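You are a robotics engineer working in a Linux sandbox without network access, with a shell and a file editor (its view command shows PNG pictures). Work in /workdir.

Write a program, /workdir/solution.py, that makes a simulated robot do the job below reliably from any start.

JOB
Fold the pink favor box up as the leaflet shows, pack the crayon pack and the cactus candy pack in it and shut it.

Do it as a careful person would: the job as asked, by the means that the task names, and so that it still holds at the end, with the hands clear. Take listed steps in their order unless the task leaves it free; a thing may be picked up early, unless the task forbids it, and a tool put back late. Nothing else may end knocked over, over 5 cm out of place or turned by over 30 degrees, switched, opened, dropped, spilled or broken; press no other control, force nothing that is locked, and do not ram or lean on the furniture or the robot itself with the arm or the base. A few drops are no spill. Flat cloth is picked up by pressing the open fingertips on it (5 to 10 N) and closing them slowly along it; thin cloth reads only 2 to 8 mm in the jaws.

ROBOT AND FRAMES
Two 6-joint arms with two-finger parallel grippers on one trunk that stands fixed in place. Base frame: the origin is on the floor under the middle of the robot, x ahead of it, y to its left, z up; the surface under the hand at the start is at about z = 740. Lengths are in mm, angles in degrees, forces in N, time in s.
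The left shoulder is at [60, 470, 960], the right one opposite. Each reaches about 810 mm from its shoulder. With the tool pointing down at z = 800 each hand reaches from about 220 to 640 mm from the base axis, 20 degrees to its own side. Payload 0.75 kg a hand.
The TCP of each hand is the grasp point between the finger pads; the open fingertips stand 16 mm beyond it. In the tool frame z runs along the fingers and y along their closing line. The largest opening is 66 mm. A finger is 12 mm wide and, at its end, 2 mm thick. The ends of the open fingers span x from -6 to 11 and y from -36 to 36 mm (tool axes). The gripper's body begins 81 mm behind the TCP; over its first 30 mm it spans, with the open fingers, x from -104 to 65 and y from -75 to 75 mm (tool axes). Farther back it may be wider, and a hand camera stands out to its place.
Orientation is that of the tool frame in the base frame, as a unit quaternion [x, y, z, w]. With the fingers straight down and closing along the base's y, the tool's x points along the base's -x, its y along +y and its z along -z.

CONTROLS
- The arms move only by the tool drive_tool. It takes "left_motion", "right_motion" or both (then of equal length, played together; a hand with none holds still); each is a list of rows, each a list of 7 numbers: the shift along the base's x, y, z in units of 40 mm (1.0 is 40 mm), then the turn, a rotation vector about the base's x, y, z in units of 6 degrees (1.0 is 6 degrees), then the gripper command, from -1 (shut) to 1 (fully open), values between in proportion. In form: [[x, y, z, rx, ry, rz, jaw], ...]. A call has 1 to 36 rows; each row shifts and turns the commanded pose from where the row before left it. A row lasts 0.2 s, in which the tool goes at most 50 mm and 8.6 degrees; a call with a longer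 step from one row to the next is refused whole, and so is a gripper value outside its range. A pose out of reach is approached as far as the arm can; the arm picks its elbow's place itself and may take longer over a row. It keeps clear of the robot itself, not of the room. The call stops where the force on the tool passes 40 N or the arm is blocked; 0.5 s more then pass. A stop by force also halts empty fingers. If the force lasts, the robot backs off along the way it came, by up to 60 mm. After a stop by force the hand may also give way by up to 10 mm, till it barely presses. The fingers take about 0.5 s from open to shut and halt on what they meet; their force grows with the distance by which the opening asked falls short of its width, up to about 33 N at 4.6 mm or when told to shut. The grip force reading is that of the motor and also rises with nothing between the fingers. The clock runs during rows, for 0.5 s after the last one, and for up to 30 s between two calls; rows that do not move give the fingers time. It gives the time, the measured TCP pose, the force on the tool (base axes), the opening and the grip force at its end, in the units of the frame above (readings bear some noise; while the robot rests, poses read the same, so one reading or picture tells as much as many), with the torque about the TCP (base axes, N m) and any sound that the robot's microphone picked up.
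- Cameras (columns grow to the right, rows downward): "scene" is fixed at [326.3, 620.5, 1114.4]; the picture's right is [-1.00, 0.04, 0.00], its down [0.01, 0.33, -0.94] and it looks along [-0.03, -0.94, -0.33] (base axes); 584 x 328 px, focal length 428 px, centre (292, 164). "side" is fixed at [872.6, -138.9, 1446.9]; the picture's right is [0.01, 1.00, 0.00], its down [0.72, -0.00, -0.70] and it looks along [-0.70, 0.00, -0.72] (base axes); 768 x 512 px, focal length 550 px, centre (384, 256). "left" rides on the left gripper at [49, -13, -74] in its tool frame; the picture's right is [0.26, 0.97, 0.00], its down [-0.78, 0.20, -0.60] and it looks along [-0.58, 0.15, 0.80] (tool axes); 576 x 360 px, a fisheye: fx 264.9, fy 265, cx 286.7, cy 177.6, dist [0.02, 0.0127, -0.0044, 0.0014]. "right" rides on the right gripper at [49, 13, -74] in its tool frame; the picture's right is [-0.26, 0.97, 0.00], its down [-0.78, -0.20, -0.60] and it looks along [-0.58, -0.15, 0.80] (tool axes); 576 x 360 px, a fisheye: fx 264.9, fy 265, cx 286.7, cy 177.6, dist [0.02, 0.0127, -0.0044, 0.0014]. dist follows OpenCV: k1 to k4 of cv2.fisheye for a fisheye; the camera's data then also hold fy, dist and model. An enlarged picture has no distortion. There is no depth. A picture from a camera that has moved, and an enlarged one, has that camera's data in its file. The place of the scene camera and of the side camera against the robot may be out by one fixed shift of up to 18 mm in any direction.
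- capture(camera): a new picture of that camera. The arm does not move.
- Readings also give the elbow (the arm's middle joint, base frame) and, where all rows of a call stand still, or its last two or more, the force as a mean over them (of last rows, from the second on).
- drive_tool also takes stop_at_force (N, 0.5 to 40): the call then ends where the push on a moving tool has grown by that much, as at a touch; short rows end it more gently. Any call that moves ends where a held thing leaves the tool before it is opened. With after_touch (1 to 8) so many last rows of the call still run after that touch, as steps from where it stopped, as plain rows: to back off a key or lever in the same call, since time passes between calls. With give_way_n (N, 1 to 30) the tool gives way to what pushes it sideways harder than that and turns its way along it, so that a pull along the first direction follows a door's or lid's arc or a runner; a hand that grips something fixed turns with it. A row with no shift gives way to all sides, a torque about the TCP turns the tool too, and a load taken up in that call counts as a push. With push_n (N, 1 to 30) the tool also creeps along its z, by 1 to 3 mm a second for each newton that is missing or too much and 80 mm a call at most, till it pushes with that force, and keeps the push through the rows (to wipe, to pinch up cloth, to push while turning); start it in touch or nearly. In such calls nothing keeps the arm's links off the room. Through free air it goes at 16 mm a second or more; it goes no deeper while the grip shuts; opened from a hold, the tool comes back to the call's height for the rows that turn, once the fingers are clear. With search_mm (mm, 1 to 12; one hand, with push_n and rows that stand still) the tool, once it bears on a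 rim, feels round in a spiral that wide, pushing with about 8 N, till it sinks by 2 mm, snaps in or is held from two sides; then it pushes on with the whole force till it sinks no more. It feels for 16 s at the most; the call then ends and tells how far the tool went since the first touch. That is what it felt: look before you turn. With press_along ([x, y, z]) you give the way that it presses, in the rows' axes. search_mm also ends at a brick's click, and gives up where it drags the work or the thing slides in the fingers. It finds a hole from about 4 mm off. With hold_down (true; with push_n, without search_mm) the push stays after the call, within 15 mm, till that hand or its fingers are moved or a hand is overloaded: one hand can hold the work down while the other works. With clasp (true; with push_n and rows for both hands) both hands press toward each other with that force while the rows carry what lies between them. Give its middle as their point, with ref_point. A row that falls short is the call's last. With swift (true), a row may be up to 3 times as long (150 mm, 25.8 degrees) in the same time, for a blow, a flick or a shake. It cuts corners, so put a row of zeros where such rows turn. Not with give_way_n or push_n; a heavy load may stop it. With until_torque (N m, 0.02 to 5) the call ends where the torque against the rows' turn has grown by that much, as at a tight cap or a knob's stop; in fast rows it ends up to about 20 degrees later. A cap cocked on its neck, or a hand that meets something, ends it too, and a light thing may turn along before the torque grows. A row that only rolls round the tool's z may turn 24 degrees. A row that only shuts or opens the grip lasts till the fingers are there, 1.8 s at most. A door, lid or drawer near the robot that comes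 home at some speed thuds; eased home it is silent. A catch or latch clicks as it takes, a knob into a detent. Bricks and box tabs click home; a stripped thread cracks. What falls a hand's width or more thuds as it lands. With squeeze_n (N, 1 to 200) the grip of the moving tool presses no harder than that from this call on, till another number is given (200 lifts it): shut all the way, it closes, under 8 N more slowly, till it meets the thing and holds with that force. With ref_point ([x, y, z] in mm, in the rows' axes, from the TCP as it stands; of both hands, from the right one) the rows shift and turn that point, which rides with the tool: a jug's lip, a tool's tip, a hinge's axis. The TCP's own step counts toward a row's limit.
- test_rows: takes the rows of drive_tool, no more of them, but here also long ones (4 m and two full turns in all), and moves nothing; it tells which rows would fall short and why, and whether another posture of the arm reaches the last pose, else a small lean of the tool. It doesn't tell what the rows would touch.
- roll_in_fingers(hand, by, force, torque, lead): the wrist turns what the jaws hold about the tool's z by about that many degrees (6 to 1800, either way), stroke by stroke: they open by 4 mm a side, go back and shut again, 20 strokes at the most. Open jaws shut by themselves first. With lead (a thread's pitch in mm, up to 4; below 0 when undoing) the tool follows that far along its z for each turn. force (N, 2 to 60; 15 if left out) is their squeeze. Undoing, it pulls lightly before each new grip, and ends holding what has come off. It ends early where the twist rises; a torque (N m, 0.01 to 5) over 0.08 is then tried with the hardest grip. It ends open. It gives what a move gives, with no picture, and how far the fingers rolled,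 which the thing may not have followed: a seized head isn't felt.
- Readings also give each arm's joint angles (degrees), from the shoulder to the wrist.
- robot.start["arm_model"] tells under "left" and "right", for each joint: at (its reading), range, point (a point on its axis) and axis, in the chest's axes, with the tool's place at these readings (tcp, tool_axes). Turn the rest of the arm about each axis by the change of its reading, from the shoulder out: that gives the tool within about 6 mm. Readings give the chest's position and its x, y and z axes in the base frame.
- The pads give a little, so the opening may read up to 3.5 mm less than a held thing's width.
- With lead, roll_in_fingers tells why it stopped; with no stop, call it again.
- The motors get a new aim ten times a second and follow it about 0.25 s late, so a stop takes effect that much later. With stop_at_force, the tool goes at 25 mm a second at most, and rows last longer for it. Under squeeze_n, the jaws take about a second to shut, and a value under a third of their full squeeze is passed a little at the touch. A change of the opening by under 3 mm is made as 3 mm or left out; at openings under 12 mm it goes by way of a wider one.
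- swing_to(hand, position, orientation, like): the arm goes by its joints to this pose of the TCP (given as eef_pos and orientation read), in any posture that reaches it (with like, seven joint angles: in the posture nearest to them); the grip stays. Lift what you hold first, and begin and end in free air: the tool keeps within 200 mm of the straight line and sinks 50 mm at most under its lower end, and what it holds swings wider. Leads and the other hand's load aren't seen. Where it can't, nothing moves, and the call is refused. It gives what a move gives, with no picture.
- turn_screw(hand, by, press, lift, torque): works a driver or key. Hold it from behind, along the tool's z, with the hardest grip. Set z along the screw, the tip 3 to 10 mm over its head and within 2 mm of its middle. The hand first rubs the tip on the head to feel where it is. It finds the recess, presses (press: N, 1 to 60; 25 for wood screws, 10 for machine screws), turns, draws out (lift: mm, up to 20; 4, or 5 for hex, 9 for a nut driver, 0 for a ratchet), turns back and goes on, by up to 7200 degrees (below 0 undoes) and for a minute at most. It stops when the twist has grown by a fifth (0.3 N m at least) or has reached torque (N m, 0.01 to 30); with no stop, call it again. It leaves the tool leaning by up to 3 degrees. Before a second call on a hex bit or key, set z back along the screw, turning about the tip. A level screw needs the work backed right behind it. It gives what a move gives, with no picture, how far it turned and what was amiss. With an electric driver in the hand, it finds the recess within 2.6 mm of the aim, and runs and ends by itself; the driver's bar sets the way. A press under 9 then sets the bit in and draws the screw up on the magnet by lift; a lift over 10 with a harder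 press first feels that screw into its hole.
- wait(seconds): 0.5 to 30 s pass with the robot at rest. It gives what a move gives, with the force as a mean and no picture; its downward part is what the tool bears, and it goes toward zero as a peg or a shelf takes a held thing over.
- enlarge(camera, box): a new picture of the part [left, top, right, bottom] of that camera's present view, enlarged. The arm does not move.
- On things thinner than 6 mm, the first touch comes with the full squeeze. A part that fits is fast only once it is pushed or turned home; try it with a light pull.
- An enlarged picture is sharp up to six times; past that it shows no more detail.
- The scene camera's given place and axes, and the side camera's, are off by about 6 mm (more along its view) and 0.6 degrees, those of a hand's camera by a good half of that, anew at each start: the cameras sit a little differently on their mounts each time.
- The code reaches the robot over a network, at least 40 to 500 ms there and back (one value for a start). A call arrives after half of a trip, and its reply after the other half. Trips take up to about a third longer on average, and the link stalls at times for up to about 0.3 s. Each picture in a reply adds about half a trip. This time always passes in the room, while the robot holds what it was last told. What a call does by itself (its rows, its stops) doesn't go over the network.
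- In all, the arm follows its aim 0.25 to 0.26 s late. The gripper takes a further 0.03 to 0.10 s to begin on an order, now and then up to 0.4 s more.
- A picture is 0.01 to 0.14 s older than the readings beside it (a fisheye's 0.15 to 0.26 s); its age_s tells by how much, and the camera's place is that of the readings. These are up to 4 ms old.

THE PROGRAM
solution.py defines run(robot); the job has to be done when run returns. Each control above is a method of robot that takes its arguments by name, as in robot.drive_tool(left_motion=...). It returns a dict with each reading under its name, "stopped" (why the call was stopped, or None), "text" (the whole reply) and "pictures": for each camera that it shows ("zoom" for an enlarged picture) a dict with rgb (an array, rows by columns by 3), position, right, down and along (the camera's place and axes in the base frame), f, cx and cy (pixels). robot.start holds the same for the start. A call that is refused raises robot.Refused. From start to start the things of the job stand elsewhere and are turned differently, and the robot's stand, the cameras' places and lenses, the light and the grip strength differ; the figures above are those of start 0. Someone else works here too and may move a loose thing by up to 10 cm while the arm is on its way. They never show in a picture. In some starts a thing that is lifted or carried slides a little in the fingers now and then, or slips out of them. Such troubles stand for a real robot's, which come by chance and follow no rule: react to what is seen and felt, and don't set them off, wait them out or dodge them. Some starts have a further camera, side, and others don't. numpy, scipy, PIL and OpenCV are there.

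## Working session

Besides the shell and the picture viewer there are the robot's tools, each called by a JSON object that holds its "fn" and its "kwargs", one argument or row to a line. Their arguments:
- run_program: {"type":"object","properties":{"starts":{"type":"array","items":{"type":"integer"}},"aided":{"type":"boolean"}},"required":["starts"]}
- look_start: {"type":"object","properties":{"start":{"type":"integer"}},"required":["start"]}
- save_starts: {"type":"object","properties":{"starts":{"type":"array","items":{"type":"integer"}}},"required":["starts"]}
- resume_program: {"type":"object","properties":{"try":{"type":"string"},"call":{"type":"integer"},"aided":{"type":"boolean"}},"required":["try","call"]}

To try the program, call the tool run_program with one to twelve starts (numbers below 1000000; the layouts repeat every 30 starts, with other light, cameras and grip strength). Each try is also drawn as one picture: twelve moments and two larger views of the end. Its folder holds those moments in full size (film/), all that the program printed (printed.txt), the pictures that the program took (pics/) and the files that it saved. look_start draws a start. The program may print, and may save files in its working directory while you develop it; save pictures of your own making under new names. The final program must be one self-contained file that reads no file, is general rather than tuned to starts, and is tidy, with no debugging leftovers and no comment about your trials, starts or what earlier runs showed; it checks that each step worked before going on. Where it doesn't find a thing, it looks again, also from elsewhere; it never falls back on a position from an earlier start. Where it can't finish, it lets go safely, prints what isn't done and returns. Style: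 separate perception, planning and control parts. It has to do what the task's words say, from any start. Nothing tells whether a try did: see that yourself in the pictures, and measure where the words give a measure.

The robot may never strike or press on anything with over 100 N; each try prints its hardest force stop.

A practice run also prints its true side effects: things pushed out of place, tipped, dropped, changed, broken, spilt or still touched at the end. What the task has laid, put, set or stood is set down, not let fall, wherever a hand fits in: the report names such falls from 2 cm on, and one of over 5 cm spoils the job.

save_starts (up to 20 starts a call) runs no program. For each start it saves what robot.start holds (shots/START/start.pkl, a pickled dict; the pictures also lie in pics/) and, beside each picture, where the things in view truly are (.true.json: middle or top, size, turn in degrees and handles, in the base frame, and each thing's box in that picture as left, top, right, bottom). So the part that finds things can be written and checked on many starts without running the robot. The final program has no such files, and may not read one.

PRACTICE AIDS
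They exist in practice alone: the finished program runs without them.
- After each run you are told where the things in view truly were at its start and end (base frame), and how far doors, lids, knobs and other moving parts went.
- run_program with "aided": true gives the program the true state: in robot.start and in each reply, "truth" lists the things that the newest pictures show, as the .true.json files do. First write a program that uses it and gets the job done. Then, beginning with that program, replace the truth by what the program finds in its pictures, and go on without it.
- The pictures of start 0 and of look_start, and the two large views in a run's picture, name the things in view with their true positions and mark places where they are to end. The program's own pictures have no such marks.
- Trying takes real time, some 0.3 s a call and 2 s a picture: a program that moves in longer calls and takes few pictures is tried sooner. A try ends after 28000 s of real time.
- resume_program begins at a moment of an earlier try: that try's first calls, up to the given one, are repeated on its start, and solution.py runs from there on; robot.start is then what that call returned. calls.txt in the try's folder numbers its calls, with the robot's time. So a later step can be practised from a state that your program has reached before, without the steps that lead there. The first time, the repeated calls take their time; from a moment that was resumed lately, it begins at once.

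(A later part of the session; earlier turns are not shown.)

```bash
cd /workdir && wc -l src/*
```

```text
  197 src/a_geometry.py
  444 src/b_perception.py
  273 src/c_control.py
  791 src/d_planning.py
 1705 total
```

```bash
cd /workdir && cat src/d_planning.py
```

```text
# =============================================================================
# Planning
# =============================================================================

BACKWARD, OUTWARD, INWARD = (1, 0, 0), (0, 1, 0), (0, -1, 0)


class Hand:
    """Makes one hand's waypoints.

    A place is (toward the lid, outward, up) in the box's frame; a lean holds the angles of `attitude`.
    """

    def __init__(self, arm, tracker):
        self.arm, self.tracker = arm, tracker
        self.name, self.side = arm.hand, SIDE[arm.hand]

    def vector(self, shift):
        return rot_z(self.tracker.place()[2]) @ (np.array(shift) * (1, self.side, 1))

    def point(self, place):
        return np.r_[self.tracker.place()[:2], TABLE] + self.vector(place)

    def to(self, *pose, **more):
        return Key(self.name, *pose, **more)

    def at(self, place, lean=None, opening=None, speed=150, **more):
        axes = lean and rot_z(self.tracker.place()[2]) @ attitude(self.name, *lean)
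        return self.to(self.point(place), axes, opening, speed, **more)

    def by(self, shift, speed=150, **more):
        return self.to(self.arm.aim()[0] + self.vector(shift), speed=speed, **more)

    def aside(self, lean=(20, 0, 90)):
        """Clear of the box, with the jaws open and the camera on it."""
        x, y, _ = self.tracker.place()
        position = np.clip(x - 10, 330, 390), y + 190 * self.side, TABLE + 115
        return self.to(position, attitude(self.name, *lean), OPEN, swing=True)

    def jaws(self, opening):
        return self.to(opening=opening)

    def push(self, force, **more):
        return self.to(force=-force * UP, **more)

    def pause(self, seconds):
        return self.to(rows=seconds / 0.2)

    def lift_off(self, height):
        """Ease off a push, rise straight up and open."""
        position = self.arm.pose()[0]
        return [self.to(position, force=0), self.to(position + 20 * UP, rows=1.5),
                self.to(position + height * UP, opening=OPEN)]

    def finger(self, place, lean, opening, other, speed=50, **more):
        """One fingertip at a place, with the second one toward `other`."""
        key = self.at(place, lean, opening, speed, **more)
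        key.position += key.axes[:, 1] * np.sign(key.axes[:, 1] @ self.vector(other)) * opening / 2
        return key

    def astride(self, angle, radius, out, back, up=0.52, speed=50, opening=OPEN, hinge=FLOOR_U, roll=None):
        """Jaws round the side edge of a panel that stands at `angle`, with the lower finger behind it."""
        roll = roll or min(angle, 105)
        body = self.vector((back, np.sqrt(1 - back ** 2 - up ** 2), up))
        normal = self.vector((-sin(roll), 0, cos(roll)))
        jaws = unit(normal - body * (normal @ body))
        place = self.point((hinge + radius * cos(angle), out, HALF_CARD + radius * sin(angle)))
        axes = np.c_[self.side * np.cross(jaws, body), -self.side * jaws, -body]
        return self.to(place + jaws * opening / 2 - HALF_CARD * normal, axes, opening, speed)

    def turned(self, key, place, angle):
        """A key carried along with a panel that folds toward the front about a crease at `place`."""
        hinge, turn = self.point(place), rotation(-self.side * angle * self.vector(OUTWARD))
        key.position, key.axes = hinge + turn @ (key.position - hinge), turn @ key.axes
        return key

    def with_lid(self, key, angle):
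        """A key for the upright lid, carried along as the lid is lowered by `angle`."""
        return self.turned(key, (FLOOR_U, 0, HALF_CARD + WALL), angle)


class Job:
    """The steps of the job. Each one checks its result, raises Setback if it is amiss, and can be done again."""

    PARKING = np.array([500.0, 385.0])
    WORKPLACE = np.array([372.0, 0.0, 0.0])
    HOLDING = (20, 0, -90)

    def __init__(self, robot):
        self.tracker = Tracker()
        self.driver = Driver(robot, self.tracker)
        self.hands = {name: Hand(arm, self.tracker) for name, arm in self.driver.arms.items()}
        self.left, self.right = self.both = self.hands["left"], self.hands["right"]
        self.stand = np.zeros((0, 2))
        self.packs = {}

    def steps(self):
        left, right = self.both
        return [("find the blank and the packs", self.survey),
                ("make room round the blank", self.make_room),
                ("lay the blank straight", self.straighten),
                ("lift the lid's edge", self.pry_wing),
                ("crease the front and the back wall", self.crease_walls),
                ("fold the front wall up", self.fold_front),
                ("fold the left ears in", self.fold_ears, left, right),
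                ("fold the right ears in", self.fold_ears, right, left),
                ("roll the left wall in and lock it", self.lock_side, left, self.close_left_side),
                ("roll the right wall in and lock it", self.lock_side, right, self.close_right_side),
                ("pack the crayons", self.pack, "crayon pack"),
                ("pack the candy", self.pack, "candy pack"),
                ("fold the lid's wings in", self.fold_wings),
                ("shut the lid", self.shut_lid)]

    # ---- shared moves

    def move(self, *keys, **options):
        self.driver.move(*keys, **options)

    def fold(self, name):
        return self.tracker.fold(name)

    def look(self, folds=None, slide=4.0):
        """Bring what is known up to date; `folds` are the angles that should have changed."""
        self.tracker.expect(folds or {})
        pictures = [self.driver.picture(hand) for hand in SIDE]
        pictures.append(self.driver.scene_picture(self.left.point((40, 0, 50)), 300))
        if self.tracker.update(pictures, slide)[1] < GOOD_FIT:
            raise Setback("the box does not look as it should")
        return pictures

    def approach(self, plan, folds=None):
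        """Go through the planned keys, look from there, and follow the box if it isn't where it was."""
        self.move(*plan(), free=True)
        for _ in range(3):
            self.look(folds)
            keys, folds = {key.hand: key for key in plan()}.values(), None
            off = max(np.linalg.norm(key.position - self.hands[key.hand].arm.aim()[0]) for key in keys)
            if off > 30:
                raise Setback("the box has been moved")
            self.move(*keys, exact=True)
            if off < 8:
                return

    def room(self, keys):
        return min(room(key.hand, key.position, key.axes, self.stand) for key in keys)

    def easiest(self, options):
        """The first list of keys that leaves the arm room, or else the one with the most room."""
        return max(options, key=lambda keys: min(self.room(keys), 0))

    def withdraw(self, hand):
        """Put down a pack, let go, draw the fingers out along their length and go aside."""
        if hand.arm.width - hand.arm.opening > 35:
            self.move(hand.to(np.r_[hand.arm.aim()[0][:2], TABLE + 80]), hand.at((-25, 50, 80)),
                      hand.at((-25, 240, 80)), hand.at((-25, 240, 6), speed=80))
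        position, axes = hand.arm.aim()
        back = position - 70 * axes[:, 2]
        high = np.r_[back[:2], max(back[2], TABLE + 130)]
        self.move(hand.push(0), hand.jaws(np.clip(hand.arm.width + 12, 38, OPEN)))
        self.move(hand.to(back, speed=70), hand.to(high), hand.to(hand.aside().position + 15 * UP), hand.aside(),
                  free=True, squeeze_n=200)

    def back_off(self):
        """Withdraw both hands; one that holds the box goes last."""
        for hand in sorted(self.both, key=lambda hand: hand.arm.width - hand.arm.opening > 1.2 or hand.arm.pressing):
            self.withdraw(hand)

    def recover(self):
        """After a setback, get clear and find out how the box is now."""
        self.back_off()
        self.look({name: angle for name, angle in self.tracker.folds().items()
                   if angle > 4 or not name.endswith(("top", "inner"))}, slide=20)

    def astray(self):
        """Whether the box has wandered too far for both hands to work on it."""
        return (np.abs(self.tracker.place() - self.WORKPLACE - (8, 0, 0)) > (28, 40, 13)).any()

    def bring_back(self, hand, yaw=0):
        """Carry the box to the workplace, with the hand that grips it."""
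        position, axes = hand.arm.aim()
        (x, y, _), turn = self.WORKPLACE, rot_z(yaw - self.tracker.place()[2])
        self.move(hand.to((x, y, TABLE) + turn @ (position - hand.point((0, 0, 0))), turn @ axes, speed=50))
        self.tracker.expect_place(x, y, yaw)
        self.look()

    # ---- finding things

    def survey(self):
        """Find the blank, and learn the errors of the arms and cameras by viewing it from several postures."""
        pictures = [self.driver.picture(hand) for hand in SIDE]
        unsighted = {p.camera for p in pictures if not self.tracker.sight_fingers(p)}
        found = self.tracker.find_blank(pictures + [self.driver.scene])
        x, y, _ = self.tracker.place()
        for out, height, lean in ((170, 240, (0, 0, 0)), (115, 110, (15, 0, -90)), (170, 90, (50, 0, 0)),
                                  (130, 90, (30, 0, 90)), (140, 120, (0, 0, 180, -8))):
            self.move(*[hand.to((np.clip(x, 330, 360), y / 2 + hand.side * out, TABLE + height),
                                attitude(hand.name, *lean), OPEN, swing=True) for hand in self.both], free=True)
            found = found or self.tracker.find_blank([self.driver.picture(hand) for hand in SIDE])
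            if found:
                views = self.look(slide=0.3)
                unsighted = {p.camera for p in views if p.camera in unsighted and not self.tracker.sight_fingers(p)}
                pictures += views
        if not found:
            raise Setback("the blank is not to be seen")
        self.stand = np.vstack([find_stand(self.tracker, picture) for picture in pictures[:4]])
        for name in PACKS:
            self.spot(name, pictures, 30)

    def spot(self, name, pictures, tolerance):
        """Note where a pack is, if one of the pictures shows it whole."""
        seen = [pack for pack in (find_pack(self.tracker, p, name) for p in pictures) if pack and pack[2] < tolerance]
        if seen:
            self.packs[name] = min(seen, key=lambda pack: pack[2])[:2]
        return bool(seen)

    def search(self, name):
        """Look for a pack from several places above its side of the table."""
        hand = self.hands[PACKS[name][0]]
        for x, out, turn in ((400, 330, 180), (340, 330, 0), (420, 120, 0),
                             (380, 120, 180), (350, 480, 90), (520, 380, 90)):
            axes = attitude(hand.name, turn=turn)
            self.move(hand.to((x, hand.side * out, TABLE + 240), axes, OPEN, swing=True), free=True)
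            if self.spot(name, [self.driver.picture(hand.name)], 30):
                return
        raise Setback(f"the {name} is not to be seen")

    # ---- packs

    def pick(self, name, goal, goal_headings, pitches):
        """Grip a pack so that it can be set down at `goal`, and return the key for that."""
        hand = self.hands[PACKS[name][0]]

        def wrist_travel(keys):
            rolls = [hand.arm.joints[5]] + [arm_joints(key.hand, key.position, key.axes)[5] for key in keys]
            return np.abs(np.diff(rolls)).sum()

        def plan(middle, heading):
            options = []
            for pitch in pitches:
                lean = attitude(hand.name, 0, 0, 180, pitch)
                options += sorted(([hand.to(np.r_[middle, TABLE + 7], rot_z(heading + flip) @ lean, speed=80),
                                    hand.to(np.r_[goal, TABLE + 7], rot_z(turned) @ lean)]
                                   for flip in (0, 180) for turned in goal_headings), key=wrist_travel)
            return self.easiest(options)

        near, misses = False, 0
        for _ in range(12):
            if name not in self.packs:
                self.search(name)
            expected = self.packs.pop(name)
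            grip = plan(*expected)[0]
            if self.room([grip]) < -6:
                self.draw_out(name, expected[0])
                near = False
                continue
            aslant = misses % 4 * 10  # a view that has failed is taken from another angle
            above = grip.position + grip.axes @ ((4 + aslant, 0, -30) if near else (20 + 2 * aslant, 0, -100))
            self.move(hand.to(above, grip.axes, OPEN, swing=True), free=True, exact=near)
            seen = self.spot(name, [self.driver.picture(hand.name)], 16)
            off = np.linalg.norm(self.packs[name][0] - expected[0]) if seen else np.inf
            if near and off < 6:
                grip, goal = plan(*self.packs[name])
                self.move(grip, hand.pause(0.2), hand.to(opening=0, rows=0.01), hand.pause(1), squeeze_n=7)
                self.check_grip(name)
                return goal
            if near and not seen:
                self.packs[name] = expected
            near, misses = off < 30, misses + (not seen)
        raise Setback(f"the {name} could not be made out")

    def draw_out(self, name, middle):
        """Press on a pack that lies where it can't be gripped, and draw it toward the open table."""
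        hand = self.hands[PACKS[name][0]]
        top = np.r_[middle, TABLE + PACKS[name][3]]
        way = 70 * unit(np.r_[(420, 370 * hand.side) - middle, 0])
        axes = self.easiest([[hand.to(top - 15 * UP, attitude(hand.name, 0, back, turn))]
                             for back in (0, 15, -15, 30, -30) for turn in (0, 90, 180)])[0].axes
        self.move(hand.to(top + 60 * UP, axes, 0, swing=True), hand.to(top + 12 * UP), exact=True)
        self.driver.press([hand.name], 7, PACKS[name][3])
        self.move(hand.to(hand.arm.aim()[0] + way, speed=50))
        self.move(*hand.lift_off(70), free=True)

    def check_grip(self, name):
        hand, _, width, _ = PACKS[name]
        if not -6 < self.hands[hand].arm.width - width < 3:
            raise Setback(f"the {name} is not in the fingers")

    def make_room(self):
        """Set aside each pack that lies where the blank and the hands have to go."""
        for name, (side, length, width, _) in PACKS.items():
            hand = self.hands[side]
            if name not in self.packs:
                self.search(name)
            middle, heading = self.packs[name]
            if hand.side * middle[1] - (length * abs(sin(heading)) + width * abs(cos(heading))) / 2 > 325:
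                continue
            place = self.PARKING * (1, hand.side)
            goal = self.pick(name, place, (30 * hand.side, 210 * hand.side), (0, 15, -15, 30, -30))
            self.move(hand.by((0, 0, 15), 60), hand.to(goal.position + 15 * UP, goal.axes, swing=True), free=True)
            self.check_grip(name)
            self.move(hand.to(goal.position - UP, speed=40), hand.pause(0.2), hand.jaws(OPEN))
            self.move(hand.to(goal.position + 70 * UP), hand.aside(), squeeze_n=200)
< truncated lines 305-502 >
...    """Hold the back wall upright, lift the box by it to get under the left side, and roll that in."""
        left, right = self.both
        if not left.arm.force.any():
            if self.fold("left outer") < 15:
                self.slide(self.WORKPLACE, 2.5)
            self.move(right.aside(), free=True)
            self.reach_in(left)
            self.hold_floor(left)
        self.approach(lambda: [right.astride(60, 90, 170, 0.4, 0.5, 150), right.astride(24, 68, 160, 0.4, 0.45, 120)])
        try:
            self.grip_back_wall()
            self.raise_side(left, 28, [right.by((0, 0, 22), 40)], [right.by((0, 0, 0), 40), right.push(15)])
            for _ in range(3):
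                self.square_front_wall()
                self.square_back_wall()
                if self.roll_side(left):
                    break
        except Setback:
            self.withdraw(left)
            self.look({"left outer": self.fold("left outer"), "back": 87, "right back ear": 170})
            raise
        finally:
            self.release_back_wall()

    def grip_back_wall(self):
        """While the left hand holds the floor, the right one raises the back wall and grips it with its ear."""
        left, right = self.both
        self.move(right.astride(24, 68, 70, 0.4, 0.45, 80), right.astride(60, 52, 70, 0.45, 0.42),
                  right.astride(96, 36, 70, 0.45, 0.42))
        self.move(right.astride(94, 36, 66, 0.3, 0.42, opening=40), right.astride(92, 36, 58, 0, 0.42, opening=30),
                  right.astride(91, 36, 58, 0, 0.42, opening=6, roll=90), right.jaws(0), right.pause(0.4),
                  left.push(12))
        self.move(left.push(0), left.at((-25, 40, 115)), left.at((-25, 170, 115)), left.aside(), free=True)
        self.look({"back": 87, "right back ear": 170})
        if self.fold("back") < 72 or right.arm.width < 1:
            raise Setback("the back wall is not in the fingers")
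        if self.astray():
            self.bring_back(right)

    def square_front_wall(self):
        """Push the front wall upright. It stays nearly so, and the side wall's top can then pass over its ear."""
        left = self.left

        def finger(u, up, speed):
            return left.finger((u, 15, up), self.HOLDING, 36, BACKWARD, speed)

        self.reach_in(left)
        self.move(finger(-82, 75, 150), finger(-82, 44, 80), finger(-52, 44, 40), left.pause(0.4), finger(-70, 46, 25))
        self.move(finger(-75, 100, 150), left.at((-25, 170, 120)), left.aside(), free=True)
        self.tracker.expect({"front": 86}, 3)

    def square_back_wall(self):
        """Turn the grip about the back wall's crease till that is nearly upright, for the side to lean on."""
        right = self.right
        for _ in range(2):
            short = np.clip(87.5 - self.fold("back"), -7, 7)
            if abs(short) < 2.5:
                return
            upright = right.turned(right.to(*right.arm.aim(), rows=3), (FLOOR_U, 0, 0), short)
            self.move(right.push(6), upright, right.push(15))
            self.look({"back": 87})

    def release_back_wall(self):
        """Let go of the back wall; unless the left side keeps it up, it is let down along its arc."""
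        right = self.right
        if self.side_stands(self.left):
            angle, away = 84, [right.by((0, 20, 25), 60), right.by((0, 90, 45), 80)]
        else:
            self.reach_in(self.left)
            self.hold_floor(self.left)
            angle, away = 42, [right.astride(*pose) for pose in ((90, 36, 66, 0.3, 0.42), (60, 52, 70, 0.45, 0.42),
                                                                 (26, 68, 70, 0.4, 0.45), (26, 68, 170, 0.4, 0.45, 80))]
        self.move(right.push(0), right.jaws(40), right.pause(0.2), *away,
                  right.at((10, 190, 115)), right.aside(), free=True)
        self.tracker.expect({"back": angle, "right back ear": 110})

    def close_right_side(self):
        """Hold the left wall, push the pried wing back, tip the box to get under the right side, and roll that in."""
        left, right = self.both
        self.grip_left_wall()
        if self.fold("right outer") < 15:
            self.move(right.at((0, 150, 118), (50,), 0, swing=True), right.at((5, 106, 118)),
                      right.at((74, 106, 118), speed=70), right.pause(0.4),
                      right.at((30, 110, 118)), right.at((15, 160, 110)), free=True)
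            self.tracker.expect({"right wing": 0, "lid": -2, "right back ear": 130})
        self.raise_side(right, -5, [self.on_left_wall(9, up=3)], [self.on_left_wall(-1), left.push(15)])
        for _ in range(3):
            if self.roll_side(right):
                break
        self.release_left_wall()

    def on_left_wall(self, tilt, opening=0, up=0):
        """The left jaws round the left wall, with the box tipped toward it by `tilt`."""
        place = (-10, 88 + 42 * sin(tilt) - 3 * cos(tilt), 42 * cos(tilt) + 3 * sin(tilt) + up)
        return self.left.at(place, (tilt, 0, 180, -10), opening, 50)

    def grip_left_wall(self):
        left = self.left
        self.approach(lambda: [left.at((-10, 85, 85), (0, 0, 180, -10), OPEN, swing=True)])
        self.move(self.on_left_wall(0, 40), left.jaws(0), left.pause(0.4))
        if self.astray():
            self.bring_back(left)

    def release_left_wall(self):
        left = self.left
        self.move(left.push(0), left.jaws(40), left.by((0, 0, 50)), left.aside(), free=True)

    def keep_at_workplace(self):
        if self.astray():
            self.grip_left_wall()
            self.release_left_wall()

    def raise_side(self, hand, u, lift, lower):
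        """Crease a side wall: a finger gets under it between the other hand's `lift` and `lower` keys."""
        def under(angle, radius=95, speed=60, **more):
            place = (u * max(0, 1 - angle / 60), FLOOR_V + radius * cos(angle), max(5, HALF_CARD + radius * sin(angle)))
            return hand.finger(place, (50,), OPEN, INWARD, speed, **more)

        if self.fold(f"{hand.name} outer") > 32:
            self.move(*lower)
            return
        self.approach(lambda: [under(15, 145, 150, swing=True)])
        self.move(under(0, 135, 80), exact=True)
        self.move(*lift)
        self.move(under(0, 92, 50))
        self.move(*lower)
        self.move(*[under(angle) for angle in (15, 30, 50, 70, 85, 98)])
        self.move(under(80, speed=90), under(55, speed=90), under(45, 150, 120))
        self.tracker.expect({f"{hand.name} outer": 44})

    def roll_side(self, hand):
        """Roll a side wall over its ears, pinch it flat and draw it down so that its tabs enter the floor.

        A straight wall is pushed over by one finger; one that is curled already is wrapped by both.
        """
        outer, top, inner = (f"{hand.name} {part}" for part in ("outer", "top", "inner"))
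        curl = self.fold(top) + self.fold(inner)

        def finger(out, up, lean, opening=OPEN, speed=40, **more):
            return hand.finger((0, out, up), (lean, 0, 180, -10), opening, OUTWARD, speed, **more)

        def behind(angle, bend, lean, along, gap=0, speed=40, **more):
            place = outer_face("left inner", along, 0, {"left outer": angle, "left top": max(bend, curl)}, gap)
            return finger(*place[1:], lean, OPEN, speed, **more)

        self.driver.heard = ""
        if curl < 75:
            self.approach(lambda: [behind(42, 2, 8, 45, 40, 150, swing=True), behind(42, 2, 8, 40, 20, 80)],
                          {outer: 44})
            sweep = [behind(60, 5, 14, 30, 12), behind(80, 8, 17, 15, 4), behind(90, 35, 17, 14),
                     behind(90, 70, 12, 15, speed=30), finger(65, 50, 3, speed=30)]
        else:
            self.approach(lambda: [finger(80, 100, 17, speed=120, swing=True)])
            sweep = [finger(66, 57, 17), finger(57, 58, 17), finger(42, 65, 17), finger(25, 68, 17),
                     finger(47, 60, 17, 44), finger(51, 47, 8, 42)]
        self.tracker.expect({top: 30, inner: 40})
        self.move(*sweep)
        self.move(finger(62, 36, -2, 33), finger(62, 9, -3, 33))
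        self.move(finger(85, 10, -3, 0), hand.pause(0.4))
        self.move(hand.pause(0.6), finger(85, 4, -3, 0), hand.push(14, rows=3), squeeze_n=6)
        self.move(hand.push(0), finger(65, 8, -3, 40), finger(65, 65, -3, 40, 100), finger(60, 95, -3, OPEN, 100),
                  squeeze_n=200)
        self.look({outer: 90, top: 82, inner: 98})
        if not self.side_stands(hand):
            self.look({top: 40, inner: 62})
        return self.side_stands(hand)

    # ---- packing

    def pack(self, name):
        """Carry a pack low over the table, lift it over the wall in front of the wing and set it on the floor."""
        hand, width = self.hands[PACKS[name][0]], PACKS[name][2]
        lean = (0, 0, 180, -12)
        self.keep_at_workplace()
        self.pick(name, hand.point((3, 29, 0))[:2], self.tracker.place()[2:], (-12,))
        self.move(hand.by((0, 0, 15), 60), hand.at((-15, 190, 22), lean, swing=True), free=True)
        self.look()
        self.check_grip(name)
        self.move(hand.at((-20, 150, 78), lean), hand.at((-20, 50, 78)), hand.at((3, 29, 78)), exact=True)
        self.check_grip(name)
        self.move(hand.at((3, 29, 9), speed=80), hand.pause(0.4), hand.jaws(width + 8))
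        self.move(hand.at((3, 29, 70)), hand.at((-10, 29, 100), opening=OPEN), free=True, squeeze_n=200)
        pictures = self.look()
        self.move(hand.at((-20, 170, 110)), hand.aside(), free=True)
        if max(area_in_box(self.tracker, picture, name) for picture in pictures) < 1200:
            raise Setback(f"the {name} is not in the box")

    # ---- the lid

    def pinch_wing(self, hand, lean, sweep, height):
        """Sweep a wing round the lid's edge and pinch it against the lid.

        The box turns along in the other hand's grip, so each part of the arc is aimed anew.
        """
        wing = f"{hand.name} wing"

        def finger(u, out, opening, speed=60, up=sweep, **more):
            return hand.with_lid(hand.finger((u, out, up), lean, opening, BACKWARD, speed, **more), self.fold("lid"))

        for _ in range(3):
            closing, pinch = finger(36, 50, 30, up=height), finger(54, 50, 0, up=height)
            if self.fold(wing) > 55:
                self.move(finger(23, 150, 46, 120, swing=True), free=True)
            else:
                self.move(finger(82, 150, 1, 120, swing=True), finger(80, 109, 1, 100), free=True)
                self.move(finger(50, 108, 20))
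                for angle, opening in ((35, 30), (48, 40), (62, 46), (80, 46)):
                    self.move(finger(FLOOR_U - 33 * sin(angle), 75 + 33 * cos(angle), opening))
                    self.look({wing: angle}, slide=10)
            self.move(finger(23, 72, 46), finger(27, 59, 40), closing)
            self.move(pinch, hand.pause(0.4))
            if 3.8 < hand.arm.width < 9:
                return
            self.move(hand.jaws(40), hand.by((0, 110, 10), 80), free=True)
            self.look({wing: 45}, slide=10)
        raise Setback("the wing was not caught")

    def fold_wings(self):
        """Each hand holds the lid while the other folds a wing; the left one keeps its pinch."""
        left, right = self.both
        if self.fold("right wing") < 30:
            self.keep_at_workplace()
        self.approach(lambda: [left.at((56, 170, 120), (70, 0, -90), OPEN, swing=True),
                               right.at((40, 185, 125), (70, 0, 90), OPEN, swing=True)])
        if self.fold("left wing") > 55:
            self.move(right.at((0, 130, 60), (40,), 0, swing=True), right.at((0, 94, 35), speed=60), free=True)
            self.pinch_wing(left, (70, 0, -90), 122, 128)
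        else:
            self.move(left.at((56, 150, 116), opening=50), left.at((56.5, 48, 116), speed=90),
                      left.jaws(0), left.pause(0.4), right.at((80, 170, 120), opening=0))
            if not 0.8 < left.arm.width < 4:
                raise Setback("the lid is not in the fingers")
            self.pinch_wing(right, (70, 0, 90), 116, 116)
            self.move(left.jaws(40), left.by((0, 105, 0)), free=True)
            self.look({"right wing": 170}, slide=10)
            self.pinch_wing(left, (70, 0, -90), 122, 128)
            self.move(right.by((-10, 2, 0), 60, opening=50), right.by((-14, 50, 12), 80, opening=OPEN))
        self.move(right.at((40, 150, 145), opening=OPEN), free=True)
        self.look({"right wing": 100, "left wing": 170}, slide=10)

    def shut_lid(self):
        """Tilt the lid, bend its flap under, let that dip behind the front wall, and press the lid down."""
        left, right = self.both

        def lid(angle, **more):
            return left.with_lid(left.at((54, 50, 128), (70, 0, -90), 0, 70, **more), angle)

        def tuck(u, up, pitch=-15, speed=60, **more):
            return right.finger((u, -15, up), (12, 0, -90, pitch), OPEN, BACKWARD, speed, **more)

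        if left.arm.opening > 0:
            self.fold_wings()
        self.bring_back(left, -7)
        self.move(*map(lid, np.linspace(self.fold("lid"), 48, 5)[1:]), right.at((0, 160, 190)))
        self.look({"lid": 48})
        self.move(tuck(-48, 185, -5, 150, swing=True), tuck(-53, 158, -10), free=True)
        self.move(tuck(-62, 125), tuck(-60, 95), tuck(-50, 75), tuck(-20, 80))
        self.move(tuck(-30, 70, rows=3), tuck(-40, 60, rows=3), lid(58, rows=3), lid(68, rows=3))
        self.move(tuck(-66, 72), tuck(-70, 110), free=True)
        self.look({"lid": 68, "tuck": 103}, slide=10)
        if self.fold("tuck") < 80:
            raise Setback("the flap is not behind the front wall")
        self.move(right.at((-30, 0, 125)), right.at((-30, 0, 115), (0, 0, -90), 0), right.at((-30, 0, 86), speed=60))
        position, axes = left.arm.aim()
        self.move(left.jaws(16), left.pause(0.2), left.to(position - 80 * axes[:, 2], speed=70))
        self.move(right.at((-30, 0, 60), speed=40), right.push(15), right.pause(1))
        self.move(right.push(0), right.at((-30, 25, 120)), right.at((-30, 150, 130)), right.aside(),
                  left.aside(), free=True)
        self.look({"lid": 90, "tuck": 90, "left wing": 100})
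        if self.fold("lid") < 82:
            raise Setback("the lid does not stay shut")


def run(robot):
    """Take the steps in their order, each one up to five times."""
    job = Job(robot)
    steps, setbacks = job.steps(), []
    while steps and len(setbacks) < 5:
        _, step, *arguments = steps[0]
        try:
            if setbacks:
                job.recover()
            step(*arguments)
            steps, setbacks = steps[1:], []
        except (Setback, robot.Refused, np.linalg.LinAlgError) as setback:
            setbacks.append(setback)
    if steps:
        with suppress(Setback):
            job.back_off()
        print(f"Gave up, as {setbacks[-1]}. Not done: {'; '.join(step[0] for step in steps)}.")
```

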